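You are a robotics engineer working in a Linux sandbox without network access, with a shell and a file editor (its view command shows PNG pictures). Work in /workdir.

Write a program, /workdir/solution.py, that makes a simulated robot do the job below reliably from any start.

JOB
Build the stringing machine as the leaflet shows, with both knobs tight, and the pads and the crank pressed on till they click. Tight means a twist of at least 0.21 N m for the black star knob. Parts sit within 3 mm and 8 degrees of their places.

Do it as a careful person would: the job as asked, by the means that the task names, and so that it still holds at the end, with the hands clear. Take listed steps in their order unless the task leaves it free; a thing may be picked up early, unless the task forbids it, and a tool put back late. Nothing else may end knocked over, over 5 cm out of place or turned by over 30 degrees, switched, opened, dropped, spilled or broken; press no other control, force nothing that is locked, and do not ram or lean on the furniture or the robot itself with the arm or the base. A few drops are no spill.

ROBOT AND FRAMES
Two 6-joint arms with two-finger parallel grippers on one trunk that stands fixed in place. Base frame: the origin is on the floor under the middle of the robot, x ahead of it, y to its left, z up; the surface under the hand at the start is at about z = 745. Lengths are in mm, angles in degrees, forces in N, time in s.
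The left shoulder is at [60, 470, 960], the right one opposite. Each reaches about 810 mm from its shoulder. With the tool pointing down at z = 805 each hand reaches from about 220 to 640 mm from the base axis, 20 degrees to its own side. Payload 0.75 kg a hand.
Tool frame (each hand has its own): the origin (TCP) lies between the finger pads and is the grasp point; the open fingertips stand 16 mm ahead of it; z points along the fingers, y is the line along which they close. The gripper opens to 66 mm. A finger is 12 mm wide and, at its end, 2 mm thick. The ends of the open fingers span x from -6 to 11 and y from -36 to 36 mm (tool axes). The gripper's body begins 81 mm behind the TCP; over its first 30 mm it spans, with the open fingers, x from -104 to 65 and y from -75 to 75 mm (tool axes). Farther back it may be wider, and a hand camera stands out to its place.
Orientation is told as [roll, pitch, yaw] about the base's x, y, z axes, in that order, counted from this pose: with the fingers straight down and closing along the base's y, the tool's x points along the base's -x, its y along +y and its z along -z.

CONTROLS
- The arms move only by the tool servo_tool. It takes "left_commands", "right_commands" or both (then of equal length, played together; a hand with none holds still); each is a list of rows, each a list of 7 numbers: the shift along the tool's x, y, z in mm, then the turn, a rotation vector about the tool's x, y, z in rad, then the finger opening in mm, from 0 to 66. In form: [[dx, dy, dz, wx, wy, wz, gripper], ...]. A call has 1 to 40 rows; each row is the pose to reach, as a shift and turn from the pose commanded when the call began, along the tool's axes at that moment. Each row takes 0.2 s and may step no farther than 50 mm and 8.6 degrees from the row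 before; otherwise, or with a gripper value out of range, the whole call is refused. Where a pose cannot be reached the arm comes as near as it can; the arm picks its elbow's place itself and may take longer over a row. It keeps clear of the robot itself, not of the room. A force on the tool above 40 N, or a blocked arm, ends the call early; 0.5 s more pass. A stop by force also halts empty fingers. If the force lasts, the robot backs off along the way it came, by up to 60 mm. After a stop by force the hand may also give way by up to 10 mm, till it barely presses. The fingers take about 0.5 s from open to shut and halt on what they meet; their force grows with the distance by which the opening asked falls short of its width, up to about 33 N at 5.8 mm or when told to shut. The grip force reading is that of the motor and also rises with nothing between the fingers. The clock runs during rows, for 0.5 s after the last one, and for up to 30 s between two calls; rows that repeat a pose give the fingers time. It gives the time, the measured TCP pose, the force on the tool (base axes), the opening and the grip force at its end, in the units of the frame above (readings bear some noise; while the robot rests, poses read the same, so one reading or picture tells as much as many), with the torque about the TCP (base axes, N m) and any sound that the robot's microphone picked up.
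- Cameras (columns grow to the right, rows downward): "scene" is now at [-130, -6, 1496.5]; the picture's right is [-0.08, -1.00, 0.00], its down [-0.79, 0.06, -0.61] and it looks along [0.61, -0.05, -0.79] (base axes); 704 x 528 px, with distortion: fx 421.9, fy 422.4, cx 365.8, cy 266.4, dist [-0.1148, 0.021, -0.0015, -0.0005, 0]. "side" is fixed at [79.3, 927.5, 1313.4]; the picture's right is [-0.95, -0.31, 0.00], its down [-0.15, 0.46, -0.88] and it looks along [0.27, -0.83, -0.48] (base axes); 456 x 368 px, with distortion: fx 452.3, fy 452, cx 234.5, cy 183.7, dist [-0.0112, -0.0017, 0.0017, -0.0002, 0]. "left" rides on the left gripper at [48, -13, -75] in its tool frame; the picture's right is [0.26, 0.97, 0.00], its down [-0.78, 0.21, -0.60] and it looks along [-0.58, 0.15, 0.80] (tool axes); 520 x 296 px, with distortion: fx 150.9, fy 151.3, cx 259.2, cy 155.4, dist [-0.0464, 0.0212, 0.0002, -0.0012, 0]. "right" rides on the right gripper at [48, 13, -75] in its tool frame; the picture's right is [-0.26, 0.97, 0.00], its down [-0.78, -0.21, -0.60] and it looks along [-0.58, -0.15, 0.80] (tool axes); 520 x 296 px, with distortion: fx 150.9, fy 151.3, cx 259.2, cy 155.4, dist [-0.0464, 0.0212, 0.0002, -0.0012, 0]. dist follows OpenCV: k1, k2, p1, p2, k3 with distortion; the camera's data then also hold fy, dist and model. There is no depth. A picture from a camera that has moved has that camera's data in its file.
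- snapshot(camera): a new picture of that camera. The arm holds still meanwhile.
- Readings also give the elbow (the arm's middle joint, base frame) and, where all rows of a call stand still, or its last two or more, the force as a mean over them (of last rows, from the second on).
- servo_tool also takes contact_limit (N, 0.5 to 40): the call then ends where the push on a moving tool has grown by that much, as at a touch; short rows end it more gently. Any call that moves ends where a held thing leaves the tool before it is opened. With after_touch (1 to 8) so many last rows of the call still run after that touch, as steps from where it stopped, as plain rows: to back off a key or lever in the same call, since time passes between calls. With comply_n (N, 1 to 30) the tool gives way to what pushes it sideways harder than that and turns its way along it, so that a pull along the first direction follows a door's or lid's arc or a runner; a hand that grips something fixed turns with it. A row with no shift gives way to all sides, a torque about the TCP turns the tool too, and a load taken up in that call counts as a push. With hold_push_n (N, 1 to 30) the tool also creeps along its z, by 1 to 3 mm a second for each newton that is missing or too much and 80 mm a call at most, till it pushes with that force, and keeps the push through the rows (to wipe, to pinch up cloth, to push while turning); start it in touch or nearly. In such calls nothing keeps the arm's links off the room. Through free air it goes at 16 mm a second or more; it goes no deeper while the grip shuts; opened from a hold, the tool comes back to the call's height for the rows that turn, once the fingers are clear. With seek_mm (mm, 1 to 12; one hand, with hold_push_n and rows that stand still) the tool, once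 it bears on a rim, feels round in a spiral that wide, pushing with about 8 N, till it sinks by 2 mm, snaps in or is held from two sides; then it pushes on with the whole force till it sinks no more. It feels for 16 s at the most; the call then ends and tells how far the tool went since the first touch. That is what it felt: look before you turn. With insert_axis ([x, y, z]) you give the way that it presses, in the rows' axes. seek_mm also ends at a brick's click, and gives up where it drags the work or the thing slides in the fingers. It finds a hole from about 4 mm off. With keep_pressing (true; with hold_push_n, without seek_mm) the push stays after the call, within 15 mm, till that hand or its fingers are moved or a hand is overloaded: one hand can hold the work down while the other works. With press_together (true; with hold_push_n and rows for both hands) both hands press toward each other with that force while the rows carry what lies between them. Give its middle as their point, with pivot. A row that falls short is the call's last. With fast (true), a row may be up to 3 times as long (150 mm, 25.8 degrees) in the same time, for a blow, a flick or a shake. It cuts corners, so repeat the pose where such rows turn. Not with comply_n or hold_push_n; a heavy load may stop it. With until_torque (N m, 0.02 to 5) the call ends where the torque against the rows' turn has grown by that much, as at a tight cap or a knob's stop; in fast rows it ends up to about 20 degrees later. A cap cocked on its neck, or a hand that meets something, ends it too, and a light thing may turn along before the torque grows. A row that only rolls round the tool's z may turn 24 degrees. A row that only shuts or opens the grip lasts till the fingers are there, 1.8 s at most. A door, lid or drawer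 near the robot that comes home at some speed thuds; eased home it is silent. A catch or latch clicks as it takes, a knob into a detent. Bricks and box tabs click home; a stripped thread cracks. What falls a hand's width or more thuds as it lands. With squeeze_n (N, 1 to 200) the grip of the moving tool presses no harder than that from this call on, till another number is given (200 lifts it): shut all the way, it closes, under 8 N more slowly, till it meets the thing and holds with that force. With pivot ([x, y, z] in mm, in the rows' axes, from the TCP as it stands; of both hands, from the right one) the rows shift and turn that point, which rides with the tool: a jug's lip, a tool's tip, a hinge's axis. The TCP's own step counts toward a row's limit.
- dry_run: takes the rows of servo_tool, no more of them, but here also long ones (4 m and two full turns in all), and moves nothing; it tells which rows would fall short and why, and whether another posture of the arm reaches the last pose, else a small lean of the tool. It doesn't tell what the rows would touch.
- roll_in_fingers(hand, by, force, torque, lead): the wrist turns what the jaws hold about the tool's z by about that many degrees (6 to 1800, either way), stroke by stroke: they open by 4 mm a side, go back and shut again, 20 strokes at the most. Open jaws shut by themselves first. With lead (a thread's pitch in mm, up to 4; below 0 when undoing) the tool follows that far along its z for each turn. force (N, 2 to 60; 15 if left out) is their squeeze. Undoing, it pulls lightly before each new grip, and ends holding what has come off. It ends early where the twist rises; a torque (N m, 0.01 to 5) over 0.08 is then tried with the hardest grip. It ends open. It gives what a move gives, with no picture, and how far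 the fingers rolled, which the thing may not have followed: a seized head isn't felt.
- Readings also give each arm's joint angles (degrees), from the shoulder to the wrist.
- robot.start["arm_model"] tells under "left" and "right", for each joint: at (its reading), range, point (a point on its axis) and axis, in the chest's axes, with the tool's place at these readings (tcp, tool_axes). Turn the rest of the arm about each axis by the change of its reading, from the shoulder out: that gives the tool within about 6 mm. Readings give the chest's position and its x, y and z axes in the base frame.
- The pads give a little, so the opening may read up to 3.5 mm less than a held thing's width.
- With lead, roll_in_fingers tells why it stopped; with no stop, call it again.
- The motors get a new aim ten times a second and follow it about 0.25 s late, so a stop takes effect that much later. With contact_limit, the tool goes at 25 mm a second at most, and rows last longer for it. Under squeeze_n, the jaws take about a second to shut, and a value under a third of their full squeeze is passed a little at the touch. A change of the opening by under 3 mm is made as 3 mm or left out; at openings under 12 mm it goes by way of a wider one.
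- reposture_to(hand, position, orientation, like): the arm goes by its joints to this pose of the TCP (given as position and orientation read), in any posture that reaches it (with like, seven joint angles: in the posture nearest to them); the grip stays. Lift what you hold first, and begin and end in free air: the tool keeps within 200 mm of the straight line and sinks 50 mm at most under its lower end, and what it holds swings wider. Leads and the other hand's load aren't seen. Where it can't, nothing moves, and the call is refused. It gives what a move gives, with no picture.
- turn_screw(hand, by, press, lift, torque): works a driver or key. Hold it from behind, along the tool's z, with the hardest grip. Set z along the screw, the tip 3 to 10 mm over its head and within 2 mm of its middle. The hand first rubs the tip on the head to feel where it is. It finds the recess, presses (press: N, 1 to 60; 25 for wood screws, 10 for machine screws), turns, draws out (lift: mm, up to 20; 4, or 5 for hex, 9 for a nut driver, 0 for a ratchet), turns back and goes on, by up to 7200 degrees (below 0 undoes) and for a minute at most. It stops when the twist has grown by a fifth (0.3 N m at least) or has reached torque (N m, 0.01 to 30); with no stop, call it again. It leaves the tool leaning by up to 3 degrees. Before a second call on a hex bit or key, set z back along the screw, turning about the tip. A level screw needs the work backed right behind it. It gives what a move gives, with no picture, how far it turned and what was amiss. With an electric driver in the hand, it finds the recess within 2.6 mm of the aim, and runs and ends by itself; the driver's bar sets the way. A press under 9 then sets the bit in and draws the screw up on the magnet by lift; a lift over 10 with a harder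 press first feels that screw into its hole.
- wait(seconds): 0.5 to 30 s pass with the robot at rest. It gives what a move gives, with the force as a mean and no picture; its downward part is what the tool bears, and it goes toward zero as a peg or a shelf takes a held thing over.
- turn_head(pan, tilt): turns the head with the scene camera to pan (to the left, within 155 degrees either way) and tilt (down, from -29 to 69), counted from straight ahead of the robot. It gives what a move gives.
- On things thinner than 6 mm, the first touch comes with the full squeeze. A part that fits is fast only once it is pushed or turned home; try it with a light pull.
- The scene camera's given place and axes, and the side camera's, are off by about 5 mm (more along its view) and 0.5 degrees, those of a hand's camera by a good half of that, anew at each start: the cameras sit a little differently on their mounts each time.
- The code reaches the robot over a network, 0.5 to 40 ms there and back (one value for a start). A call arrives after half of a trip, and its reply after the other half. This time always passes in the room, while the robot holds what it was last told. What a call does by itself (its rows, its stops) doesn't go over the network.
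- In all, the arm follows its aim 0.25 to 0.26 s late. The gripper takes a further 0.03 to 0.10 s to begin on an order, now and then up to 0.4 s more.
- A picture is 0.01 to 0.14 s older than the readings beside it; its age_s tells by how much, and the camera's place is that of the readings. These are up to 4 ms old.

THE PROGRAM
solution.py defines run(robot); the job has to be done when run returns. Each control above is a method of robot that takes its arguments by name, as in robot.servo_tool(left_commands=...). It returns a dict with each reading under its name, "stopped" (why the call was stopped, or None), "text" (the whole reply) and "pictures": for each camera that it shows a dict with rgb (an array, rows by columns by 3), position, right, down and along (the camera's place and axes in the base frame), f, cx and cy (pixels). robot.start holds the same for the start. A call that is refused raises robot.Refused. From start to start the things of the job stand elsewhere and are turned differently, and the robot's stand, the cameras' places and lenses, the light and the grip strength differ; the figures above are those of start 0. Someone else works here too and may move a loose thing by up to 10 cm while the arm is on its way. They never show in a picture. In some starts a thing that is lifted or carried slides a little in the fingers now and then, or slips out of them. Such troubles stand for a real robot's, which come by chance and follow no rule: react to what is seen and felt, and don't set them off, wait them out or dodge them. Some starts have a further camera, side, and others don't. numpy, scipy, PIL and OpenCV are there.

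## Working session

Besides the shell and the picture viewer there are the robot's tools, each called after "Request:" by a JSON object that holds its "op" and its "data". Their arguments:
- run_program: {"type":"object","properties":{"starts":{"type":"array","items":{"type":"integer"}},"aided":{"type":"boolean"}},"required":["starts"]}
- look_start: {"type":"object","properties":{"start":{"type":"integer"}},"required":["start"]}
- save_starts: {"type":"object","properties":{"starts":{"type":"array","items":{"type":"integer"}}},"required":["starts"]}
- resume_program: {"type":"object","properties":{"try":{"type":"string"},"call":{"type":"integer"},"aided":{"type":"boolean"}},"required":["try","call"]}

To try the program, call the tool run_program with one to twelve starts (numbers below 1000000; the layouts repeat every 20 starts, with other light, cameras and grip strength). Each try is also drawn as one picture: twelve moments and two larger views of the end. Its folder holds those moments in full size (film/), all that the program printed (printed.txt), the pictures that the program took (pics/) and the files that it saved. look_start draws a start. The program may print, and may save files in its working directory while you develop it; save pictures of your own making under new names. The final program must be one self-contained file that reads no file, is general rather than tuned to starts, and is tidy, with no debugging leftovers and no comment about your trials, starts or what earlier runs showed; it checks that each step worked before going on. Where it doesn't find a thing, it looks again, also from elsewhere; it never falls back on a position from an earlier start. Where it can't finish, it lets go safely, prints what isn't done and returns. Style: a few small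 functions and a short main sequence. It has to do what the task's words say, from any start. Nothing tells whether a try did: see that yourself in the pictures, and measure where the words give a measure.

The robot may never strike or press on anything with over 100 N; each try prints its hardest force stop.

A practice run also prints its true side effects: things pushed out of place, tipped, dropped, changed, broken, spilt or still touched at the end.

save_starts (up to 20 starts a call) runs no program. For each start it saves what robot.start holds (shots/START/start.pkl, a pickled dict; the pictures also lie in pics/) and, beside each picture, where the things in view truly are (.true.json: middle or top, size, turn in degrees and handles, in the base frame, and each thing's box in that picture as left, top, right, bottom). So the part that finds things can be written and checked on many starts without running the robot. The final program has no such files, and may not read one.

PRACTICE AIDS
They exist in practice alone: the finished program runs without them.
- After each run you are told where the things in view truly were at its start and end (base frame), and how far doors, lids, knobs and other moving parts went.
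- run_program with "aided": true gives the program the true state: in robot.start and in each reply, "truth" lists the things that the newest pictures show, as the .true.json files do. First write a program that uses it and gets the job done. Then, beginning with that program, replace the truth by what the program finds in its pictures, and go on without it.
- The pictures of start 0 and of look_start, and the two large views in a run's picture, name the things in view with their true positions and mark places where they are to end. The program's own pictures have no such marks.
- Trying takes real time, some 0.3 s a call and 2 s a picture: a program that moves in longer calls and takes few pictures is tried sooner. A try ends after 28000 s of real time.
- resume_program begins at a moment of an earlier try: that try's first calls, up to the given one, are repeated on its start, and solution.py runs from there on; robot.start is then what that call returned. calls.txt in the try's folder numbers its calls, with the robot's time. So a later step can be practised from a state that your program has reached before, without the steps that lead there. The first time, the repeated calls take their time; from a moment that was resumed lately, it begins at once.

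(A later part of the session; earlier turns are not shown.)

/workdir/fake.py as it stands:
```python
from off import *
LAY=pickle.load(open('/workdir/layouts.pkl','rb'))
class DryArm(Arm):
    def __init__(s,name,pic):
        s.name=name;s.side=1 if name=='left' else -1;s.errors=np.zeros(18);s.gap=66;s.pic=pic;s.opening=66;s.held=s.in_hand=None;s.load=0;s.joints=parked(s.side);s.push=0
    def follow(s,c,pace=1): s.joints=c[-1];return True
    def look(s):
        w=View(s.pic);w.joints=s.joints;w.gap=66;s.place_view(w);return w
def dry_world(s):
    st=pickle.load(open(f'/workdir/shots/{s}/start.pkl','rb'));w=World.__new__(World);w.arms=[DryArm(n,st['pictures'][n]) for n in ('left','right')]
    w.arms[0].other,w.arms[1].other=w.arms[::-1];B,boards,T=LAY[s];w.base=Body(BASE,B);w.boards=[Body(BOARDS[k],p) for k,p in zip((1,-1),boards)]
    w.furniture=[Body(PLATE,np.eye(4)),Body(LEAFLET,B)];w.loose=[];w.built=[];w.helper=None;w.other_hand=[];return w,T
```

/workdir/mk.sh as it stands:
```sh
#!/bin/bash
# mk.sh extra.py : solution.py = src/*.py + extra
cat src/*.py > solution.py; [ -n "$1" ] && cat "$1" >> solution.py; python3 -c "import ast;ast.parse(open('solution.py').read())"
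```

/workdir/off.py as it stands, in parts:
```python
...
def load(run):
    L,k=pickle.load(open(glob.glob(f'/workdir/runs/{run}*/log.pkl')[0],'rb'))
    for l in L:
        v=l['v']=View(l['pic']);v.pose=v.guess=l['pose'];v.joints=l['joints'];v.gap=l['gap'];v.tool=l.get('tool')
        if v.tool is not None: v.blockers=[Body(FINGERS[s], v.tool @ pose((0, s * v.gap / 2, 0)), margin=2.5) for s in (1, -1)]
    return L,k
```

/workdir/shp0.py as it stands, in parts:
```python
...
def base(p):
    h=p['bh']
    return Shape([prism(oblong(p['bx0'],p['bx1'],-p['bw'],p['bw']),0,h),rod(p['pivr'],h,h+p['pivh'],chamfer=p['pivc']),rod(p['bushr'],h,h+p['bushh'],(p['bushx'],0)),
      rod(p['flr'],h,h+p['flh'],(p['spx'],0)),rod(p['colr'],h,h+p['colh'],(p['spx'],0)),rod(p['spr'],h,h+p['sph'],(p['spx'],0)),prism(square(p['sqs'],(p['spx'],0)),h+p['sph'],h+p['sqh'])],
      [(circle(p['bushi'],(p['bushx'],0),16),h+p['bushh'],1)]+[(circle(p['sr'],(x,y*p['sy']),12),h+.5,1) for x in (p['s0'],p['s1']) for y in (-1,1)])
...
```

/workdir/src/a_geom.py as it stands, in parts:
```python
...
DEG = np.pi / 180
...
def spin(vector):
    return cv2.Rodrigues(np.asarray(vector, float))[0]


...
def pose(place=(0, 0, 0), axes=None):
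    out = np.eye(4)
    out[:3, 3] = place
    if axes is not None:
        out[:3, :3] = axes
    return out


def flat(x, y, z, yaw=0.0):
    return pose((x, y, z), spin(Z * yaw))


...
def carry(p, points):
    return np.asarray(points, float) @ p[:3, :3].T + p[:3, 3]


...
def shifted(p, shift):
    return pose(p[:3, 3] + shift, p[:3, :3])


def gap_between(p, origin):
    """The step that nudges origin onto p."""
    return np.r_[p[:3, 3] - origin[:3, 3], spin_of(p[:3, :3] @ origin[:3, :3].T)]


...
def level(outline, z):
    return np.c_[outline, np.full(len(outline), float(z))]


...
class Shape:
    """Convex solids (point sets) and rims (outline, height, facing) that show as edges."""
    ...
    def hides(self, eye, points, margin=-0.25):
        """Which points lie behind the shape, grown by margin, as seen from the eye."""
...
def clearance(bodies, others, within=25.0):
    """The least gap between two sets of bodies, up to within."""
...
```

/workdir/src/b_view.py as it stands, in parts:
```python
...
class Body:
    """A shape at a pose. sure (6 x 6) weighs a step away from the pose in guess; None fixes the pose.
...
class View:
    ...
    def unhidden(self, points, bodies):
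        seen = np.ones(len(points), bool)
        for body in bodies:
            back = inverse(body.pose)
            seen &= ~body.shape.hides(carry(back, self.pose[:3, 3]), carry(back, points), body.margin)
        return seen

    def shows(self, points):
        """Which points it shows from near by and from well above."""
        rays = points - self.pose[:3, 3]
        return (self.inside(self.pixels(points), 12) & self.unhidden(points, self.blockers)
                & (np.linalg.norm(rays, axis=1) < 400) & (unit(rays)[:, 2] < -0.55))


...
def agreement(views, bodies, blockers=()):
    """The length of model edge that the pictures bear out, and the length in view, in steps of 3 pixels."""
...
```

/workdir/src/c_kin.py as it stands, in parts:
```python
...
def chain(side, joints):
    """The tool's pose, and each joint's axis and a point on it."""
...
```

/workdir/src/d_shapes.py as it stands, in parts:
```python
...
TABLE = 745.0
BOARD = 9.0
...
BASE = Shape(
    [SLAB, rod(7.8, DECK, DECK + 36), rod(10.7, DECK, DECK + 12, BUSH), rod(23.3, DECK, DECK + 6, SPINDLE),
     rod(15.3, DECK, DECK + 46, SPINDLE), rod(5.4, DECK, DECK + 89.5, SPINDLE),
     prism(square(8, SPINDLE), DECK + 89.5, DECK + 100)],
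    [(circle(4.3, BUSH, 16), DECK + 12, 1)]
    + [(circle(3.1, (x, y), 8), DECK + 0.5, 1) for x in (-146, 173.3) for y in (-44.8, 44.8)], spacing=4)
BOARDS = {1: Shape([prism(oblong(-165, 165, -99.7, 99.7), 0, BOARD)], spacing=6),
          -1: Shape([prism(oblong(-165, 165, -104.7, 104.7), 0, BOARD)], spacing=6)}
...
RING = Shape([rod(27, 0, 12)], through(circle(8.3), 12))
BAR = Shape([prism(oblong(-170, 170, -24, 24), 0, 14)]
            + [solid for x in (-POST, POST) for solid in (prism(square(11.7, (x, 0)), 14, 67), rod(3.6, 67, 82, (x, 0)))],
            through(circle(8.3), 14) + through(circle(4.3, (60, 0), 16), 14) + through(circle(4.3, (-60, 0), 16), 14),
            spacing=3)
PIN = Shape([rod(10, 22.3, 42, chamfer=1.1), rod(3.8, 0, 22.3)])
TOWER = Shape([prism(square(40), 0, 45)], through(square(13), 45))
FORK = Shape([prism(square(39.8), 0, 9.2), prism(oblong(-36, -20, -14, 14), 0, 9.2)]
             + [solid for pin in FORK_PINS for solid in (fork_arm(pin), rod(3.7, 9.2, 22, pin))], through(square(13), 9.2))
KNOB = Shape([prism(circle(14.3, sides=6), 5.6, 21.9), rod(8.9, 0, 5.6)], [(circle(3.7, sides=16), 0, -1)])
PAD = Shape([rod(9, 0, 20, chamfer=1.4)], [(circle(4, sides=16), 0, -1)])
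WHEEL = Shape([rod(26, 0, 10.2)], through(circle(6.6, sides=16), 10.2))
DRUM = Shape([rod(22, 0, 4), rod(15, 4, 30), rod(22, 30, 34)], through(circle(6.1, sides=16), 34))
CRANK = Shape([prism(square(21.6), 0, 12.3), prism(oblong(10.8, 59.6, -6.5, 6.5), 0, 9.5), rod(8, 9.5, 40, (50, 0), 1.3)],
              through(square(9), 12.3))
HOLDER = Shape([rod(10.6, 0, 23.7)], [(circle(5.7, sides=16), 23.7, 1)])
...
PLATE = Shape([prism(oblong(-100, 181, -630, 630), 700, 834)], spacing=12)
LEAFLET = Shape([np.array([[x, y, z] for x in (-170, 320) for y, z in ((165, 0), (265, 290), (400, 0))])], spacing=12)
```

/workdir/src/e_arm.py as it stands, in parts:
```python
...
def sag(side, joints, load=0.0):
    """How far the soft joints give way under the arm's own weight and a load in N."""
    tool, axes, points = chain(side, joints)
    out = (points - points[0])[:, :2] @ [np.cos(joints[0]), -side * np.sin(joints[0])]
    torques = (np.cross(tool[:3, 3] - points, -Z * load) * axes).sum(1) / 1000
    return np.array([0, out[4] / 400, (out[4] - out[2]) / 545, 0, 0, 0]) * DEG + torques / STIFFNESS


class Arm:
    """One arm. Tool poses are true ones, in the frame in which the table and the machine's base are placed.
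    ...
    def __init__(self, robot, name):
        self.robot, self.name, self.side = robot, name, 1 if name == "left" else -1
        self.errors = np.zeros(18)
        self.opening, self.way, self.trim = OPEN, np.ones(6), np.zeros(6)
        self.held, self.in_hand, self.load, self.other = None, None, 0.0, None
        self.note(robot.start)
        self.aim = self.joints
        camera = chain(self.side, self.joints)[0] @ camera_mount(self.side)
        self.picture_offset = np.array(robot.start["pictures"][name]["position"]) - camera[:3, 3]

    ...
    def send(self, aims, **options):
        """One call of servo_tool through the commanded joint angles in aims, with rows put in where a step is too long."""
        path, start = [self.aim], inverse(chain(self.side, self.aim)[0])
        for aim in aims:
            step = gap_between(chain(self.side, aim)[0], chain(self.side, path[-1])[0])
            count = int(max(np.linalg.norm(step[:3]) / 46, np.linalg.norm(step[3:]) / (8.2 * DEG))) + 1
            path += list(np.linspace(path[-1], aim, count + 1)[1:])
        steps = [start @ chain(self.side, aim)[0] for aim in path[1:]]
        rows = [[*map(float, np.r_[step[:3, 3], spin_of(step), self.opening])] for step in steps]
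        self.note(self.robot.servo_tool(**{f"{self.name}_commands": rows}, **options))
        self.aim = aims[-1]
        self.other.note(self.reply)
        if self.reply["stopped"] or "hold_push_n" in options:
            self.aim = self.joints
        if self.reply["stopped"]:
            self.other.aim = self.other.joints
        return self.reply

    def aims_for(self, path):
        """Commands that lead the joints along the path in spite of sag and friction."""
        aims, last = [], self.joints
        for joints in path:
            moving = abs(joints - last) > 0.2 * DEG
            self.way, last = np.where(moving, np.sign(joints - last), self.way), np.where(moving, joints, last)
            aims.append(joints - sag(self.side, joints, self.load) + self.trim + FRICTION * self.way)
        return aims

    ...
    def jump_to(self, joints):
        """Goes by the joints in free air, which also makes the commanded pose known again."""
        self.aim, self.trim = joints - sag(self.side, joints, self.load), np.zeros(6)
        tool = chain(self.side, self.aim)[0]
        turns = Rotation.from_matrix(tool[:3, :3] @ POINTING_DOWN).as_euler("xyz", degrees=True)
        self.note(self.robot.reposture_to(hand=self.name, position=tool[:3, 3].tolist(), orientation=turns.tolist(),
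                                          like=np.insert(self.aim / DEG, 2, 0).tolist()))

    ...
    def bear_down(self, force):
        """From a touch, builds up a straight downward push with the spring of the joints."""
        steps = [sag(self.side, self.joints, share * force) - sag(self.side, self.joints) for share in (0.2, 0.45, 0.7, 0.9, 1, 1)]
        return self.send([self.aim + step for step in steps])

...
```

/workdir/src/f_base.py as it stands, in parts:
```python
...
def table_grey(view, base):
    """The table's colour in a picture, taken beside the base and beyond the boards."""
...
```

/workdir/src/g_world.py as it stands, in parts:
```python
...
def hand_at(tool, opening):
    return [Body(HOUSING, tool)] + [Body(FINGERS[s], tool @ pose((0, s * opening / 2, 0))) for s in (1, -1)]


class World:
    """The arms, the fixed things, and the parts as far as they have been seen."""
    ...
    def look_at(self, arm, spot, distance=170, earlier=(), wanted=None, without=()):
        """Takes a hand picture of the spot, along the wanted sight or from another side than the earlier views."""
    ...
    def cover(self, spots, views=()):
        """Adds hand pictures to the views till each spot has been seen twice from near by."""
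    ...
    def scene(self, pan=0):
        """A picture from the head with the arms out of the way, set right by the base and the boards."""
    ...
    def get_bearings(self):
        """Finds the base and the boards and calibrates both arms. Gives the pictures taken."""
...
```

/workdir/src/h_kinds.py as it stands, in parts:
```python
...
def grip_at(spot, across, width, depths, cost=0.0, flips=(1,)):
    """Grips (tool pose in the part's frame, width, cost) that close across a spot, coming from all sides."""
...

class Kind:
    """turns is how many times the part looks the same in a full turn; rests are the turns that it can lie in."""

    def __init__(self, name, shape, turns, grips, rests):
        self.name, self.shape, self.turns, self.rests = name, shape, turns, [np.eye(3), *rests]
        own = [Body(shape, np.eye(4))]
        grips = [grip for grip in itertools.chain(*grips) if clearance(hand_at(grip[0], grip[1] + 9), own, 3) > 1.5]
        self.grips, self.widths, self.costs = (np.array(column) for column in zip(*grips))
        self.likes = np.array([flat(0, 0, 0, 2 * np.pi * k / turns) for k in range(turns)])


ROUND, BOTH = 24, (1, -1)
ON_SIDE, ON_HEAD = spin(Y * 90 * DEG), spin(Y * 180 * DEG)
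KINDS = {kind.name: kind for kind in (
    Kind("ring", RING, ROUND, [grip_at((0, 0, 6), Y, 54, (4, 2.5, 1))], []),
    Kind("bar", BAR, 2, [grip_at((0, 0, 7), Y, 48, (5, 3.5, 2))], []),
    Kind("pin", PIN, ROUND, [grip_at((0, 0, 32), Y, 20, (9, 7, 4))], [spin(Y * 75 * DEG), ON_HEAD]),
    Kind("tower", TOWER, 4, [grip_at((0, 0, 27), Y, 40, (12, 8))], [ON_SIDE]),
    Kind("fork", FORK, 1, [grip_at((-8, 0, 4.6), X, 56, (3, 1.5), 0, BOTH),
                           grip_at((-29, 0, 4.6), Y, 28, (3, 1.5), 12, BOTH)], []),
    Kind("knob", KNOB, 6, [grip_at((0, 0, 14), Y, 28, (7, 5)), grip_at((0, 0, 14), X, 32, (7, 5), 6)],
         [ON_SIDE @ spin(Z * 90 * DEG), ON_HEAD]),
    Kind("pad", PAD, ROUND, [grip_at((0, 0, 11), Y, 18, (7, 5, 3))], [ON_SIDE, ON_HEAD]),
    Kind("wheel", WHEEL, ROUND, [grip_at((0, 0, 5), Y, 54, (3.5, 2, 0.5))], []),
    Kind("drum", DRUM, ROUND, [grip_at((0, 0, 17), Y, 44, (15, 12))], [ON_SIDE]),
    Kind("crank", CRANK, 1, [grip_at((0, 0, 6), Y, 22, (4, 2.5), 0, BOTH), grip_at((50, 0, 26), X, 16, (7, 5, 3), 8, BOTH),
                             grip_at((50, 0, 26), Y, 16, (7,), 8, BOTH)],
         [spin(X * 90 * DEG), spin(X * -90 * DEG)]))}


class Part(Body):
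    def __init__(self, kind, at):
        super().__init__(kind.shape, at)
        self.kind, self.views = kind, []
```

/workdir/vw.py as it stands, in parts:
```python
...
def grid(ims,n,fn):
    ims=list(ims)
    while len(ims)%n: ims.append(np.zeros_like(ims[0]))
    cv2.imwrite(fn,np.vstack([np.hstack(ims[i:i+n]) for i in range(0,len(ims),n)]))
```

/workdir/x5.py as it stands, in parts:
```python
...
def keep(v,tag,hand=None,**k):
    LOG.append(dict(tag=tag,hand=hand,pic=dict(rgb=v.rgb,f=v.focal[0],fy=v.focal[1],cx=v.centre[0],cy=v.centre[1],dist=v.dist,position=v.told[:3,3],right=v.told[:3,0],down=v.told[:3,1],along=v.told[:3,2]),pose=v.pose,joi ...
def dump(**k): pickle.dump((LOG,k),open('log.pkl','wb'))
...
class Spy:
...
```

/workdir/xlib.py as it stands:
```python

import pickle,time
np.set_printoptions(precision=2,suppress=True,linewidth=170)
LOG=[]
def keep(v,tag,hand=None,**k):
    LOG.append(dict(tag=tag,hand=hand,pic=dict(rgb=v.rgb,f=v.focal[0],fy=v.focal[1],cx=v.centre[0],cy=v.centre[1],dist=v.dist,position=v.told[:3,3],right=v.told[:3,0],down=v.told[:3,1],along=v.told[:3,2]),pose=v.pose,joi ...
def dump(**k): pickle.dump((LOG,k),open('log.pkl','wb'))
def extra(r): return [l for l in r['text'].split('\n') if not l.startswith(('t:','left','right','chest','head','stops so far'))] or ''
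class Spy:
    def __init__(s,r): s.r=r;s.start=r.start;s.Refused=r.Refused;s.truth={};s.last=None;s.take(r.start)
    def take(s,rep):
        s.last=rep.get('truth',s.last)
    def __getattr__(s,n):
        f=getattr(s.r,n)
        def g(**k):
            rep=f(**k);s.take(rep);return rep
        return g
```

```bash
cd /workdir
python3 - <<'E'
s=open('src/e_arm.py').read()
old=s[s.index('        if self.reply["stopped"] or "hold_push_n"'):s.index('    def aims_for')]
new='''        reply = self.reply
        for arm in (self, self.other) if reply["stopped"] else (self,) * ("hold_push_n" in options):
            arm.aim, arm.adrift = arm.joints - sag(arm.side, arm.joints, arm.load), True
        if reply["stopped"] and self.other.pressing and not self.pressing:
            self.other.bear_down(self.other.pressing)
            self.note(reply)
        return reply

'''
s=s.replace(old,new)
s=s.replace('''self.held, self.in_hand, self.load, self.other = None, None, 0.0, None''','''self.held, self.in_hand, self.load, self.other = None, None, 0.0, None
        self.pressing, self.adrift = 0.0, False''')
s=s.replace('''self.aim, self.trim = joints - sag(self.side, joints, self.load), np.zeros(6)''','''self.aim, self.trim, self.adrift = joints - sag(self.side, joints, self.load), np.zeros(6), False''')
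open('src/e_arm.py','w').write(s)
E
cat > x8run.py <<'E'
def table_spots(w):
    spots=carry(w.base.pose,[(x,y,15) for x in range(-440,580,50) for y in range(-270,200,50) if x<-165 or x>275 or y<-70])
    return spots[spots[:,0]>w.furniture[0].pose[0,3]+205]
def run(robot):
    robot=Spy(robot);w=World(robot);t0=time.time();T={}
    def note():
        for t in robot.last: T[t['name'],tuple(t['centre'])]=t
    note();V=w.get_bearings();n=len(V);t1=time.time()
    ag=np.array([np.divide(*agreement([v],[w.base,*w.boards])) for v in V]);v=w.scene(0);keep(v,'scene');note()
    look=Arm.look
    def spied(a):
        v=look(a);note();return v
    Arm.look=spied
    V=w.cover(table_spots(w),V)
    for k,v in enumerate(V): keep(v,'cal' if k<n else 'cover')
    print('cal %.0fs'%(t1-t0),n,len(V),'agree %.2f %.2f'%(np.median(ag),ag.min()),'rest',np.sqrt(np.mean([gap_between(v.pose,v.guess)**2 for v in V[:n]],0))*[1,1,1,57,57,57],[a.errors[6:9].round() for a in w.arms])
    off=(w.arms[0].errors[6:9]+w.arms[1].errors[6:9])/2*[1,1,0]
    TT=[t for t in T.values() if t['centre'][1]>-660]
    w.loose=[Body(Shape([np.array(list(itertools.product((-.5,.5),repeat=3)))*t['size']],spacing=8),flat(*(t['centre']+off),t['yaw']*DEG)) for t in TT]
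    for a in w.arms[::-1]:
        for t,b in zip(TT,w.loose):
            if (t['centre'][1]>w.base.pose[1,3])!=(a.side>0) or t['tilt']<30: continue
            E=[]
            for k in range(2):
                try: E.append(w.look_at(a,t['centre']+off,165,E,without=[b]));keep(E[-1],'close',a.name,target=t)
                except Setback as e: print(t['name'],e)
    dump(base=w.base.pose,boards=[b.pose for b in w.boards],errors=[a.errors for a in w.arms],T=TT,T2=list(T.values()),off=off,fur=[b.pose for b in w.furniture]);print('all %.0fs'%(time.time()-t0))
E
cat xlib.py x8run.py > x5.py; ./mk.sh x5.py
```

```text
(no output)
```

Request:
{"op": "run_program", "data": {"starts": [20,21,22,26,29,33], "aided": true}}

```text
start 20: the program ran to its end; ended at 208 s after 90 calls; force stops 0; side effects: none; picture: runs/023_start20/film.png
truly, at the start (base frame, mm): white bearing ring middle [398.0, 371.0, 760.0], turned -71.0 degrees; turntable bar middle [269.0, -31.0, 786.0], turned 95.0 degrees; yellow lock pin middle [268.0, 383.0, 775.0], turned 95.0 degrees; black tower middle [405.0, 284.0, 776.0], turned 18.0 degrees; support fork middle [558.0, 400.0, 765.0], turned 74.0 degrees; black tower middle [396.0, -413.0, 776.0], turned 90.0 degrees; support fork middle [564.0, -385.0, 765.0], turned -140.0 degrees; toothed wheel middle [276.0, -266.0, 759.0], turned 162.0 degrees; green string drum middle [386.0, -274.0, 771.0], turned 90.0 degrees; black star knob middle [230.0, 297.0, 759.0], turned 101.0 degrees; red side pad middle [303.0, 334.0, 764.0], turned 141.0 degrees; red side pad middle [357.0, 455.0, 764.0], turned 106.0 degrees; black star knob middle [391.0, -345.0, 765.0], turned 90.0 degrees; red side pad middle [383.0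, -464.0, 755.0], turned -12.0 degrees; red side pad middle [264.0, -373.0, 764.0], turned -9.0 degrees; winding crank middle [324.0, -379.0, 774.0], turned -90.0 degrees
truly, at the end (base frame, mm): white bearing ring middle [398.0, 371.0, 760.0], turned -71.0 degrees; turntable bar middle [269.0, -31.0, 786.0], turned 95.0 degrees; yellow lock pin middle [268.0, 383.0, 775.0], turned 95.0 degrees; black tower middle [405.0, 284.0, 776.0], turned 18.0 degrees; support fork middle [558.0, 400.0, 765.0], turned 74.0 degrees; black tower middle [396.0, -413.0, 776.0], turned 90.0 degrees; support fork middle [564.0, -385.0, 765.0], turned -140.0 degrees; toothed wheel middle [276.0, -266.0, 759.0], turned 162.0 degrees; green string drum middle [386.0, -274.0, 771.0], turned 90.0 degrees; black star knob middle [230.0, 297.0, 759.0], turned 101.0 degrees; red side pad middle [303.0, 334.0, 764.0], turned 141.0 degrees; red side pad middle [357.0, 455.0, 764.0], turned 106.0 degrees; black star knob middle [391.0, -345.0, 765.0], turned 90.0 degrees; red side pad middle [383.0, -464.0, 755.0], turned -12.0 degrees; red side pad middle [264.0, -373.0, 764.0], turned -9.0 degrees; winding crank middle [324.0, -379.0, 774.0], turned -90.0 degrees
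cal 55s 20 27 agree 0.68 0.45 rest [0.18 0.19 0.18 0.04 0.03 0.05] [array([-6., 15., -0.]), array([-6.,  9., -1.])]
all 82s

start 21: the program ran to its end; ended at 212 s after 87 calls; force stops 0; side effects: none; picture: runs/023_start21/film.png
truly, at the start (base frame, mm): white bearing ring middle [271.0, 392.0, 758.0], turned -53.0 degrees; turntable bar middle [339.0, 0.0, 786.0], turned 106.0 degrees; yellow lock pin middle [313.0, 297.0, 775.0], turned 96.0 degrees; black tower middle [435.0, 438.0, 773.0], turned 83.0 degrees; support fork middle [638.0, 313.0, 763.0], turned -84.0 degrees; black tower middle [421.0, -475.0, 776.0], turned -59.0 degrees; support fork middle [597.0, -343.0, 765.0], turned -100.0 degrees; toothed wheel middle [320.0, -325.0, 759.0], turned 44.0 degrees; green string drum middle [435.0, -320.0, 771.0], turned 89.0 degrees; black star knob middle [464.0, 329.0, 765.0], turned 161.0 degrees; red side pad middle [370.0, 296.0, 764.0], turned -42.0 degrees; red side pad middle [309.0, 216.0, 755.0], turned 140.0 degrees; black star knob middle [451.0, -393.0, 765.0], turned 89.0 degrees; red side pad middle [278.0, -507.0, 754.0], turned -39.0 degrees; red side pad middle [311.0, -422.0, 764.0], turned -17.0 degrees; winding crank middle [370.0, -424.0, 774.0], turned -91.0 degrees
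truly, at the end (base frame, mm): white bearing ring middle [271.0, 392.0, 758.0], turned -53.0 degrees; turntable bar middle [339.0, 0.0, 786.0], turned 106.0 degrees; yellow lock pin middle [313.0, 297.0, 775.0], turned 96.0 degrees; black tower middle [435.0, 438.0, 773.0], turned 83.0 degrees; support fork middle [638.0, 313.0, 763.0], turned -84.0 degrees; black tower middle [421.0, -475.0, 776.0], turned -59.0 degrees; support fork middle [597.0, -343.0, 765.0], turned -100.0 degrees; toothed wheel middle [320.0, -325.0, 759.0], turned 44.0 degrees; green string drum middle [435.0, -320.0, 771.0], turned 89.0 degrees; black star knob middle [464.0, 329.0, 765.0], turned 161.0 degrees; red side pad middle [370.0, 296.0, 764.0], turned -42.0 degrees; red side pad middle [309.0, 216.0, 755.0], turned 140.0 degrees; black star knob middle [451.0, -393.0, 765.0], turned 89.0 degrees; red side pad middle [278.0, -507.0, 754.0], turned -39.0 degrees; red side pad middle [311.0, -422.0, 764.0], turned -17.0 degrees; winding crank middle [370.0, -424.0, 774.0], turned -91.0 degrees
cal 54s 20 28 agree 0.74 0.62 rest [0.19 0.15 0.24 0.05 0.05 0.06] [array([-18.,  -6.,   1.]), array([-12.,  -5.,  -1.])]
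all 84s

start 22: the program ran to its end; ended at 221 s after 95 calls; force stops 0; side effects: none; picture: runs/023_start22/film.png
truly, at the start (base frame, mm): white bearing ring middle [380.0, 423.0, 760.0], turned 2.0 degrees; turntable bar middle [311.0, -78.0, 786.0], turned -81.0 degrees; yellow lock pin middle [484.0, 374.0, 775.0], turned 153.0 degrees; black tower middle [297.0, 444.0, 773.0], turned -31.0 degrees; support fork middle [600.0, 345.0, 765.0], turned 80.0 degrees; black tower middle [482.0, -454.0, 776.0], turned -58.0 degrees; support fork middle [591.0, -459.0, 765.0], turned 177.0 degrees; toothed wheel middle [355.0, -313.0, 759.0], turned 88.0 degrees; green string drum middle [431.0, -311.0, 771.0], turned 91.0 degrees; black star knob middle [294.0, 293.0, 765.0], turned 140.0 degrees; red side pad middle [467.0, 323.0, 764.0], turned 30.0 degrees; red side pad middle [382.0, 336.0, 764.0], turned -53.0 degrees; black star knob middle [438.0, -382.0, 765.0], turned 91.0 degrees; red side pad middle [285.0, -304.0, 764.0], turned 8.0 degrees; red side pad middle [289.0, -514.0, 754.0], turned -2.0 degrees; winding crank middle [358.0, -483.0, 762.0], turned 78.0 degrees
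truly, at the end (base frame, mm): white bearing ring middle [380.0, 423.0, 760.0], turned 2.0 degrees; turntable bar middle [311.0, -78.0, 786.0], turned -81.0 degrees; yellow lock pin middle [484.0, 374.0, 775.0], turned 153.0 degrees; black tower middle [297.0, 444.0, 773.0], turned -31.0 degrees; support fork middle [600.0, 345.0, 765.0], turned 80.0 degrees; black tower middle [482.0, -454.0, 776.0], turned -58.0 degrees; support fork middle [591.0, -459.0, 765.0], turned 177.0 degrees; toothed wheel middle [355.0, -313.0, 759.0], turned 88.0 degrees; green string drum middle [431.0, -311.0, 771.0], turned 91.0 degrees; black star knob middle [294.0, 293.0, 765.0], turned 140.0 degrees; red side pad middle [467.0, 323.0, 764.0], turned 30.0 degrees; red side pad middle [382.0, 336.0, 764.0], turned -53.0 degrees; black star knob middle [438.0, -382.0, 765.0], turned 91.0 degrees; red side pad middle [285.0, -304.0, 764.0], turned 8.0 degrees; red side pad middle [289.0, -514.0, 754.0], turned -2.0 degrees; winding crank middle [358.0, -483.0, 762.0], turned 78.0 degrees
cal 54s 20 29 agree 0.74 0.56 rest [0.19 0.15 0.21 0.06 0.06 0.07] [array([-1.,  4.,  1.]), array([2., 2., 0.])]
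all 89s

start 26: the program ran to its end; ended at 235 s after 98 calls; force stops 0; side effects: none; picture: runs/023_start26/film.png
truly, at the start (base frame, mm): white bearing ring middle [293.0, 328.0, 759.0], turned -114.0 degrees; turntable bar middle [289.0, 34.0, 786.0], turned -87.0 degrees; yellow lock pin middle [391.0, 220.0, 766.0], turned -124.0 degrees; black tower middle [458.0, 420.0, 776.0], turned -94.0 degrees; support fork middle [587.0, 309.0, 765.0], turned 18.0 degrees; black tower middle [385.0, -422.0, 776.0], turned 11.0 degrees; support fork middle [576.0, -409.0, 765.0], turned 75.0 degrees; toothed wheel middle [347.0, -321.0, 759.0], turned 88.0 degrees; green string drum middle [442.0, -324.0, 771.0], turned 88.0 degrees; black star knob middle [425.0, 336.0, 765.0], turned 14.0 degrees; red side pad middle [296.0, 442.0, 754.0], turned -172.0 degrees; red side pad middle [326.0, 235.0, 764.0], turned 128.0 degrees; black star knob middle [453.0, -382.0, 765.0], turned -147.0 degrees; red side pad middle [305.0, -388.0, 764.0], turned 75.0 degrees; red side pad middle [252.0, -470.0, 754.0], turned -95.0 degrees; winding crank middle [314.0, -484.0, 761.0], turned -93.0 degrees
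truly, at the end (base frame, mm): white bearing ring middle [293.0, 328.0, 759.0], turned -114.0 degrees; turntable bar middle [289.0, 34.0, 786.0], turned -87.0 degrees; yellow lock pin middle [391.0, 220.0, 766.0], turned -124.0 degrees; black tower middle [458.0, 420.0, 776.0], turned -94.0 degrees; support fork middle [587.0, 309.0, 765.0], turned 18.0 degrees; black tower middle [385.0, -422.0, 776.0], turned 11.0 degrees; support fork middle [576.0, -409.0, 765.0], turned 75.0 degrees; toothed wheel middle [347.0, -321.0, 759.0], turned 88.0 degrees; green string drum middle [442.0, -324.0, 771.0], turned 88.0 degrees; black star knob middle [425.0, 336.0, 765.0], turned 14.0 degrees; red side pad middle [296.0, 442.0, 754.0], turned -172.0 degrees; red side pad middle [326.0, 235.0, 764.0], turned 128.0 degrees; black star knob middle [453.0, -382.0, 765.0], turned -147.0 degrees; red side pad middle [305.0, -388.0, 764.0], turned 75.0 degrees; red side pad middle [252.0, -470.0, 754.0], turned -95.0 degrees; winding crank middle [314.0, -484.0, 761.0], turned -93.0 degrees
cal 54s 20 28 agree 0.70 0.56 rest [0.24 0.19 0.29 0.05 0.05 0.09] [array([-12.,   0.,  -1.]), array([-7., -1., -1.])]
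all 94s

start 29: the program ran to its end; ended at 216 s after 88 calls; force stops 0; side effects: none; picture: runs/023_start29/film.png
truly, at the start (base frame, mm): white bearing ring middle [460.0, 416.0, 760.0], turned 72.0 degrees; turntable bar middle [345.0, 8.0, 786.0], turned -96.0 degrees; yellow lock pin middle [414.0, 268.0, 755.0], turned 7.0 degrees; black tower middle [297.0, 464.0, 776.0], turned 99.0 degrees; support fork middle [613.0, 380.0, 765.0], turned 51.0 degrees; black tower middle [461.0, -403.0, 776.0], turned 15.0 degrees; support fork middle [569.0, -302.0, 765.0], turned -178.0 degrees; toothed wheel middle [369.0, -296.0, 759.0], turned -176.0 degrees; green string drum middle [436.0, -274.0, 771.0], turned 90.0 degrees; black star knob middle [295.0, 403.0, 765.0], turned 168.0 degrees; red side pad middle [380.0, 362.0, 764.0], turned -152.0 degrees; red side pad middle [457.0, 344.0, 764.0], turned 139.0 degrees; black star knob middle [441.0, -345.0, 765.0], turned 90.0 degrees; red side pad middle [287.0, -315.0, 764.0], turned -37.0 degrees; red side pad middle [347.0, -466.0, 755.0], turned 92.0 degrees; winding crank middle [374.0, -379.0, 774.0], turned -90.0 degrees
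truly, at the end (base frame, mm): white bearing ring middle [460.0, 416.0, 760.0], turned 72.0 degrees; turntable bar middle [345.0, 8.0, 786.0], turned -96.0 degrees; yellow lock pin middle [414.0, 268.0, 755.0], turned 7.0 degrees; black tower middle [297.0, 464.0, 776.0], turned 99.0 degrees; support fork middle [613.0, 380.0, 765.0], turned 51.0 degrees; black tower middle [461.0, -403.0, 776.0], turned 15.0 degrees; support fork middle [569.0, -302.0, 765.0], turned -178.0 degrees; toothed wheel middle [369.0, -296.0, 759.0], turned -176.0 degrees; green string drum middle [436.0, -274.0, 771.0], turned 90.0 degrees; black star knob middle [295.0, 403.0, 765.0], turned 168.0 degrees; red side pad middle [380.0, 362.0, 764.0], turned -152.0 degrees; red side pad middle [457.0, 344.0, 764.0], turned 139.0 degrees; black star knob middle [441.0, -345.0, 765.0], turned 90.0 degrees; red side pad middle [287.0, -315.0, 764.0], turned -37.0 degrees; red side pad middle [347.0, -466.0, 755.0], turned 92.0 degrees; winding crank middle [374.0, -379.0, 774.0], turned -90.0 degrees
cal 55s 20 27 agree 0.71 0.62 rest [0.12 0.17 0.18 0.05 0.04 0.05] [array([ 3., -2.,  2.]), array([ 6., -2., -1.])]
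all 85s

start 33: the program ran to its end; ended at 196 s after 86 calls; force stops 0; side effects: none; picture: runs/023_start33/film.png
truly, at the start (base frame, mm): white bearing ring middle [302.0, 381.0, 759.0], turned 6.0 degrees; turntable bar middle [239.0, -32.0, 786.0], turned 100.0 degrees; yellow lock pin middle [378.0, 340.0, 775.0], turned -11.0 degrees; black tower middle [207.0, 206.0, 772.0], turned 173.0 degrees; support fork middle [558.0, 262.0, 765.0], turned 110.0 degrees; black tower middle [394.0, -451.0, 776.0], turned 56.0 degrees; support fork middle [560.0, -502.0, 765.0], turned -99.0 degrees; toothed wheel middle [279.0, -381.0, 759.0], turned -54.0 degrees; green string drum middle [386.0, -374.0, 771.0], turned 90.0 degrees; black star knob middle [421.0, 286.0, 765.0], turned 64.0 degrees; red side pad middle [260.0, 255.0, 764.0], turned -45.0 degrees; red side pad middle [340.0, 315.0, 764.0], turned 10.0 degrees; black star knob middle [473.0, -387.0, 765.0], turned 161.0 degrees; red side pad middle [230.0, -561.0, 755.0], turned 148.0 degrees; red side pad middle [430.0, -313.0, 758.0], turned -90.0 degrees; winding crank middle [324.0, -479.0, 774.0], turned -90.0 degrees
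truly, at the end (base frame, mm): white bearing ring middle [302.0, 381.0, 759.0], turned 6.0 degrees; turntable bar middle [239.0, -32.0, 786.0], turned 100.0 degrees; yellow lock pin middle [378.0, 340.0, 775.0], turned -11.0 degrees; black tower middle [207.0, 206.0, 772.0], turned 173.0 degrees; support fork middle [558.0, 262.0, 765.0], turned 110.0 degrees; black tower middle [394.0, -451.0, 776.0], turned 56.0 degrees; support fork middle [560.0, -502.0, 765.0], turned -99.0 degrees; toothed wheel middle [279.0, -381.0, 759.0], turned -54.0 degrees; green string drum middle [386.0, -374.0, 771.0], turned 90.0 degrees; black star knob middle [421.0, 286.0, 765.0], turned 64.0 degrees; red side pad middle [260.0, 255.0, 764.0], turned -45.0 degrees; red side pad middle [340.0, 315.0, 764.0], turned 10.0 degrees; black star knob middle [473.0, -387.0, 765.0], turned 161.0 degrees; red side pad middle [230.0, -561.0, 755.0], turned 148.0 degrees; red side pad middle [430.0, -313.0, 758.0], turned -90.0 degrees; winding crank middle [324.0, -479.0, 774.0], turned -90.0 degrees
cal 56s 20 26 agree 0.72 0.58 rest [0.17 0.17 0.24 0.04 0.04 0.06] [array([ 3., -3.,  1.]), array([-1., -5.,  1.])]
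all 78s
```

```bash
cd /workdir
python3 - <<'E'
s=open('src/h_kinds.py').read()
s=s[:s.index('class Kind:')]+'''class Kind:
    """turns is how many times the part looks the same in a full turn; rests are the other ways that it can lie.

    paint gives its colour and the number of the solid that has it.
    """

    def __init__(self, name, shape, count, paint, turns, grips, rests=()):
        self.name, self.shape, self.count, self.turns, self.rests = name, shape, count, turns, [np.eye(3), *rests]
        own = [Body(shape, np.eye(4))]
        self.grips = [grip for grip in itertools.chain(*grips) if clearance(hand_at(grip[0], grip[1] + 9), own, 3) > 1.5]
        self.grips, self.widths, self.costs = (np.array([grip[k] for grip in self.grips]) for k in range(3))
        self.likes = np.array([flat(0, 0, 0, 2 * np.pi * k / turns) for k in range(turns)])
        self.colour, (planes, middle, radius) = paint[0], shape.solids[paint[1]]
        points = middle + np.random.default_rng(0).uniform(-radius - 8, radius + 8, (40000, 3))
        depth = (points @ planes[:, :3].T + planes[:, 3]).max(1)
        self.core, self.halo = points[depth < -2][:30], points[(depth > 5) & (depth < 8)][:50]


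ROUND, BOTH = 24, (1, -1)
RED, YELLOW, GREEN, BLACK, PALE, BROWN = range(6)
ON_SIDE, ON_HEAD = spin(Y * 90 * DEG), spin(Y * 180 * DEG)
KINDS = {kind.name: kind for kind in (
    Kind("bar", BAR, 1, (PALE, 0), 2, [grip_at((0, 0, 7), Y, 48, (5, 3.5, 2))]),
    Kind("fork", FORK, 2, (PALE, 0), 1, [grip_at((-8, 0, 4.6), X, 56, (3, 1.5), 0, BOTH),
                                         grip_at((-29, 0, 4.6), Y, 28, (3, 1.5), 12, BOTH)]),
    Kind("wheel", WHEEL, 1, (YELLOW, 0), ROUND, [grip_at((0, 0, 5), Y, 54, (3.5, 2, 0.5))]),
    Kind("ring", RING, 1, (PALE, 0), ROUND, [grip_at((0, 0, 6), Y, 54, (4, 2.5, 1))]),
    Kind("tower", TOWER, 2, (BLACK, 0), 4, [grip_at((0, 0, 27), Y, 40, (12, 8))], [ON_SIDE]),
    Kind("drum", DRUM, 1, (GREEN, 1), ROUND, [grip_at((0, 0, 17), Y, 44, (15, 12))], [ON_SIDE]),
    Kind("crank", CRANK, 1, (BLACK, 2), 1,
         [grip_at((0, 0, 6), Y, 22, (4, 2.5), 0, BOTH), grip_at((50, 0, 26), X, 16, (7, 5, 3), 8, BOTH),
          grip_at((50, 0, 26), Y, 16, (7,), 8, BOTH)], [spin(X * 90 * DEG), spin(X * -90 * DEG)]),
    Kind("knob", KNOB, 2, (BLACK, 0), 6, [grip_at((0, 0, 14), Y, 28, (7, 5)), grip_at((0, 0, 14), X, 32, (7, 5), 6)],
         [ON_SIDE @ spin(Z * 90 * DEG), ON_HEAD]),
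    Kind("pin", PIN, 1, (YELLOW, 0), ROUND, [grip_at((0, 0, 32), Y, 20, (9, 7, 4))], [ON_SIDE, ON_HEAD]),
    Kind("pad", PAD, 4, (RED, 0), ROUND, [grip_at((0, 0, 11), Y, 18, (7, 5, 3))], [ON_SIDE, ON_HEAD]),
    Kind("holder", HOLDER, 1, (BROWN, 0), ROUND, []))}


class Part(Body):
    def __init__(self, kind, at):
        super().__init__(kind.shape, at)
        self.kind = kind

    def middle(self):
        return carry(self.pose, self.shape.middle)
'''
open('src/h_kinds.py','w').write(s)
E
cat > src/h_search.py <<'E'


# ---------------------------------------------------------------- finding loose parts

CELL, BINS = 3.0, 8


def paints(view, base):
    """For each pixel, how much it looks like each of the parts' colours."""
    red, green, blue = np.moveaxis((view.smooth + 3) / (table_grey(view, base) + 3), 2, 0)
    light = (red + green + blue) / 3

    def over(value, limit, spread):
        return np.clip((value - limit) / spread + 0.5, 0, 1)

    plain = over(blue / red, 0.68, 0.2) * over(red / blue, 0.75, 0.2) * over(red / green, 0.8, 0.1)
    return np.dstack([over(red / green, 1.8, 0.4), over(green / blue, 2.15, 0.5) * over(green / red, 0.62, 0.1),
                      over(green / red, 1.25, 0.2) * over(green / blue, 1.2, 0.2), plain * over(-light, -0.55, 0.15),
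                      plain * over(light, 0.55, 0.15), over(red / blue, 1.5, 0.3) * over(-light, -0.7, 0.2)]).astype(np.float32)


class Evidence:
    """Colours and level edges in a grid of cells over the table, as a mean over several pictures."""

    def __init__(self, world, views, spots, height):
        self.corner = np.r_[spots[:, :2].min(0) - 60, TABLE]
        xs, ys = (np.arange(self.corner[k], spots[:, k].max() + 60, CELL) for k in (0, 1))
        self.grid = np.stack(np.meshgrid(xs, ys, indexing="ij"), -1)
        sums = np.zeros((int(height / CELL) + 1, len(xs), len(ys), 9), np.float32)
        for view in views:
            layers = np.dstack([paints(view, world.base), view.free_of(world.furniture[:1] + world.built)])
            for k, total in enumerate(sums):
                points = level(self.grid[::4, ::4].reshape(-1, 2) + 1.5 * CELL, TABLE + k * CELL)
                rays = points - view.pose[:3, 3]
                span = np.linalg.norm(rays, axis=1)
                worth = np.minimum(view.focal[0] / span, 0.7) ** 2 * np.clip(-rays[:, 2] / span * 2 - 0.9, 0, 1)
                coarse = np.c_[view.pixels(points), worth].reshape(*self.grid[::4, ::4].shape[:2], 3).astype(np.float32)
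                fine = cv2.resize(coarse, None, fx=4, fy=4)[:len(xs), :len(ys)]
                where = np.ascontiguousarray(fine[..., :2])
                colours = cv2.remap(view.smooth, where, None, cv2.INTER_LINEAR, borderMode=cv2.BORDER_REPLICATE)
                shares = np.dstack([cv2.remap(part, where, None, cv2.INTER_LINEAR) for part in (layers[..., :4], layers[..., 4:])])
                total += np.dstack([shares[..., :6], *self.steps(colours), 1 + 0 * fine[..., 2]]) * (shares[..., 6:] * fine[..., 2:])
        means = np.moveaxis(sums[..., :8] / (sums[..., 8:] + 0.08), -1, 0)
        turns = np.arange(BINS) * 2 * np.pi / BINS
        self.maps = np.array([*means[:6], *(means[6] * np.cos(t) + means[7] * np.sin(t) for t in turns)], np.float32)

    @staticmethod
    def steps(colours):
        """The strength of the edges times the cosine and the sine of twice their heading."""
        dx, dy = (cv2.Sobel(np.sqrt(colours), cv2.CV_32F, *order) for order in ((0, 1), (1, 0)))
        xx, yy, xy = (cv2.transform(a * b, np.ones((1, 3))) for a, b in ((dx, dx), (dy, dy), (dx, dy)))
        return (yy - xx) / (xx + yy + 12), -2 * xy / (xx + yy + 12)

    def score(self, kind, at):
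        """How well the part fits at each cell, set at the given pose from there."""
        shape, turn = kind.shape, at[:3, :3]
        tangents = shape.tangents @ turn.T
        rows = np.flatnonzero(shape.sharp & (abs(tangents[:, 2]) < 0.3) & (np.maximum(shape.n0 @ turn[2], shape.n1 @ turn[2]) > 0.7))
        rows = rows[shape.hides(turn[2] * 1e3, shape.points[rows]) == 0]
        rows = rows[::len(rows) // 70 + 1]
        headings = np.round(np.arctan2(tangents[rows, 1], tangents[rows, 0]) / np.pi * BINS).astype(int) % BINS
        halo = carry(at, kind.halo)
        worth = 0.4 if kind.colour in (PALE, BROWN) else 1.0
        total = np.zeros(self.grid.shape[:2], np.float32)
        for points, channels, weight in ((carry(at, shape.points[rows]), 6 + headings, len(rows) / (len(rows) + 20)),
                                         (carry(at, kind.core), [kind.colour] * 99, worth),
                                         (halo[halo[:, 2] > 0], [kind.colour] * 99, -worth * (kind.colour != PALE))):
            for (i, j, k), channel in zip(np.round(points / CELL).astype(int), channels):
                cut = self.maps[channel, min(k, self.maps.shape[1] - 1), max(i, 0):, max(j, 0):]
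                part = total[max(-i, 0):, max(-j, 0):][:len(cut), :cut.shape[1]]
                part += cut[:len(part), :part.shape[1]] * np.float32(weight / len(points))
        return total

    def likely(self, kind, floors, count):
        """For the best few places, the best pose in each way of lying, as (score, pose)."""
        tries = []
        for rest in kind.rests:
            period = 360 / kind.turns if abs(rest[2, 2]) > 0.9 else 360
            yaws = np.arange(0, period, min(20, 330 / kind.shape.radius) if period > 15 else period)
            poses = [laid(kind.shape, spin(Z * yaw * DEG) @ rest, floor - TABLE) for yaw in yaws for floor in floors]
            scores = np.array([self.score(kind, at) for at in poses])
            tries.append((scores.max(0), scores.argmax(0), poses))
        best, places = np.max([t[0] for t in tries], 0), []
        for _ in range(count):
            near = np.linalg.norm(self.grid - self.grid[np.unravel_index(best.argmax(), best.shape)], axis=2) < 16
            cells = [np.unravel_index(np.where(near, scores, -9).argmax(), near.shape) for scores, _, _ in tries]
            places.append([(scores[cell], shifted(poses[which[cell]], np.r_[self.grid[cell], TABLE]))
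                           for cell, (scores, which, poses) in zip(cells, tries)])
            best[near] = -9
        return places


def laid(shape, axes, floor):
    """The pose with these axes that has the shape's middle over the origin and its lowest point on the floor."""
    return pose(np.r_[-(axes @ shape.middle)[:2], floor - (shape.corners @ axes[2]).min()], axes)
E
python3 - <<'E'
s=open('/workdir/src/b_view.py').read()
s=s.replace('''    def shows(self, points):''','''    def free_of(self, bodies):
        """A mask of the pixels that neither the fingers nor the bodies cover."""
        height, width = self.rgb.shape[:2]
        pixels = np.stack(np.meshgrid(np.arange(1.5, width, 4), np.arange(1.5, height, 4)), -1)
        free = self.unhidden(self.pose[:3, 3] + self.rays(pixels) * 2000, [*bodies, *self.blockers])
        return cv2.resize(cv2.erode(free.reshape(pixels.shape[:2]).astype(np.float32), None), (width, height))

    def shows(self, points):''')
open('/workdir/src/b_view.py','w').write(s)
E
cat > ds.py <<'E'
from fake import *
NAMES={'white bearing ring':'ring','turntable bar':'bar','yellow lock pin':'pin','black tower':'tower','support fork':'fork','toothed wheel':'wheel','green string drum':'drum','black star knob':'knob','red side pad':'pad','winding crank':'crank'}
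def table_spots(w):
    spots=carry(w.base.pose,[(x,y,15) for x in range(-440,580,50) for y in range(-270,200,50) if x<-165 or x>275 or y<-70])
    return spots[spots[:,0]>w.furniture[0].pose[0,3]+205]
def dataset(run):
    L,k=load(run);w,_=dry_world(0);w.base=Body(BASE,k['base']);w.boards=[Body(BOARDS[s],p) for s,p in zip((1,-1),k['boards'])];w.furniture=[Body(s,p) for s,p in zip((PLATE,LEAFLET),k['fur'])]
    for a,e in zip(w.arms,k['errors']): a.errors=e
    T=[]
    for t in k['T']:
        if t['name'] in NAMES and not any(t['name']==u['name'] and np.abs(np.subtract(t['centre'],u['centre'])).max()<3 for u in T): T.append(t)
    return w,L,[(NAMES[t['name']],t['centre']+k['off'],t['yaw'],t['tilt']) for t in T]
E
cat > t7.py <<'E'
from ds import *
import sys
for s in sys.argv[1:]:
    w,L,T=dataset('023_start'+s);t0=time.time();V=[l['v'] for l in L if l['tag']!='close']
    E=Evidence(w,V,table_spots(w),57);t1=time.time();out=''
    for k in KINDS.values():
        P=E.likely(k,[TABLE,TABLE+BOARD],k.count+2);out+=' | '+k.name
        for p in P:
            sc,at=max(p,key=lambda x:x[0]);m=carry(at,k.shape.middle);d=min([np.linalg.norm((m-t[1])[:2]) for t in T if t[0]==k.name]+[999])
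            out+=' %.2f'%sc+('(%d)'%d if d<20 else '')
    print(s,'%.1f %.1f'%(t1-t0,time.time()-t1),out)
    M=E.maps;ims=[np.dstack([M[2,z]+M[3,z]*.5,M[1,z]+M[2,z]+M[3,z]*.5,M[0,z]+M[1,z]+M[3,z]*.5])*255 for z in (6,)]+[np.dstack([M[6:,z].max(0)*255]*3) for z in (3,6,11)]
    grid([cv2.resize(np.clip(i[::-1,::-1],0,255).astype(np.uint8),None,fx=2,fy=2) for i in ims],2,'v/a.png')
E
python3 t7.py 20 21 22 29 33 26
```

```text
20 4.3 4.4  | bar 0.82(6) 0.70(14) 0.67 | fork 0.73(8) 0.66(3) 0.65(9) 0.51 | wheel 0.98(8) 0.65 0.36 | ring 1.03(3) 0.63 0.60 | tower 0.97(8) 0.85(5) 0.90(9) 0.63 | drum 0.78(6) 0.66(8) 0.67(10) | crank 0.83(8) 0.81 0.77 | knob 1.14(7) 1.00(3) 0.52 1.00(4) | pin 1.22(2) 0.63 0.60 | pad 1.21(3) 1.16(3) 1.14(8) 1.07(6) 0.71 0.63 | holder 0.70 0.58 0.55
21 5.1 5.2  | bar 0.84(0) 0.67 0.67 | fork 0.68(5) 0.63(2) 0.63(7) 0.61(8) | wheel 0.85(2) 0.60 0.43 | ring 0.94(3) 0.67 0.58 | tower 0.85(3) 0.79(12) 0.71 0.69 | drum 0.79(2) 0.70(3) 0.68(10) | crank 0.85(3) 0.79 0.78 | knob 1.14(3) 1.13(4) 0.65 0.64 | pin 1.15(3) 0.68 1.15(4) | pad 1.24(4) 1.21(4) 1.20(3) 1.18(3) 0.67 0.62 | holder 0.60 0.56 0.56
22 5.0 4.7  | bar 0.82(2) 0.69(14) 0.65 | fork 0.69(3) 0.66(2) 0.51 0.51 | wheel 0.86(1) 0.60 0.43 | ring 0.98(0) 0.64 0.57 | tower 0.89(1) 0.86(1) 0.77 0.73 | drum 0.76(3) 0.74(0) 0.65(8) | crank 0.96(3) 0.78 0.77 | knob 1.18(2) 1.03(2) 0.98 0.65 | pin 1.14(2) 0.65 1.12(1) | pad 1.22(1) 1.21(2) 1.20(2) 1.19(2) 0.67 0.63 | holder 0.62 0.60 0.60
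29 4.7 5.2  | bar 0.84(2) 0.73(6) 0.66 | fork 0.70(4) 0.65(5) 0.53 0.53 | wheel 0.91(3) 0.59 0.40 | ring 0.98(1) 0.65 0.57 | tower 0.98(4) 0.94(2) 0.70 0.66 | drum 0.74(5) 0.63(4) 0.73(1) | crank 0.81(4) 0.80 0.77 | knob 1.14(2) 0.98(2) 1.10(4) 0.57 | pin 1.08(10) 1.07(10) 1.07(10) | pad 1.25(3) 1.23(1) 1.19(3) 1.06(3) 0.67 0.63 | holder 0.67 0.63 0.61
33 4.5 4.6  | bar 0.77(5) 0.62 0.69(7) | fork 0.64(3) 0.62(4) 0.51 0.51 | wheel 0.86(1) 0.56 0.43 | ring 0.88(5) 0.64 0.57 | tower 1.00(4) 0.77(10) 0.69(5) 0.62 | drum 0.75(3) 0.65(5) 0.68(7) | crank 0.85(4) 0.77 0.77 | knob 1.17(4) 1.15(3) 0.63 0.57 | pin 1.17(4) 0.66 0.52 | pad 1.23(5) 1.20(0) 1.19(6) 1.18(6) 0.63 0.62 | holder 0.69 0.61 0.60
26 5.2 5.2  | bar 0.82(6) 0.67 0.65 | fork 0.73(5) 0.72(6) 0.70(3) 0.52 | wheel 0.96(4) 0.59 0.39 | ring 0.93(5) 0.61 0.58 | tower 1.01(6) 0.90(5) 0.74 0.99(5) | drum 0.77(6) 0.76(5) 0.67(9) | crank 0.88 0.87 0.86(5) | knob 1.15(5) 1.14(6) 0.86 0.64 | pin 1.02(3) 0.57 0.56 | pad 1.23(5) 1.17(4) 1.14(6) 0.99(5) 0.64 0.63 | holder 0.61 0.58 0.57
```

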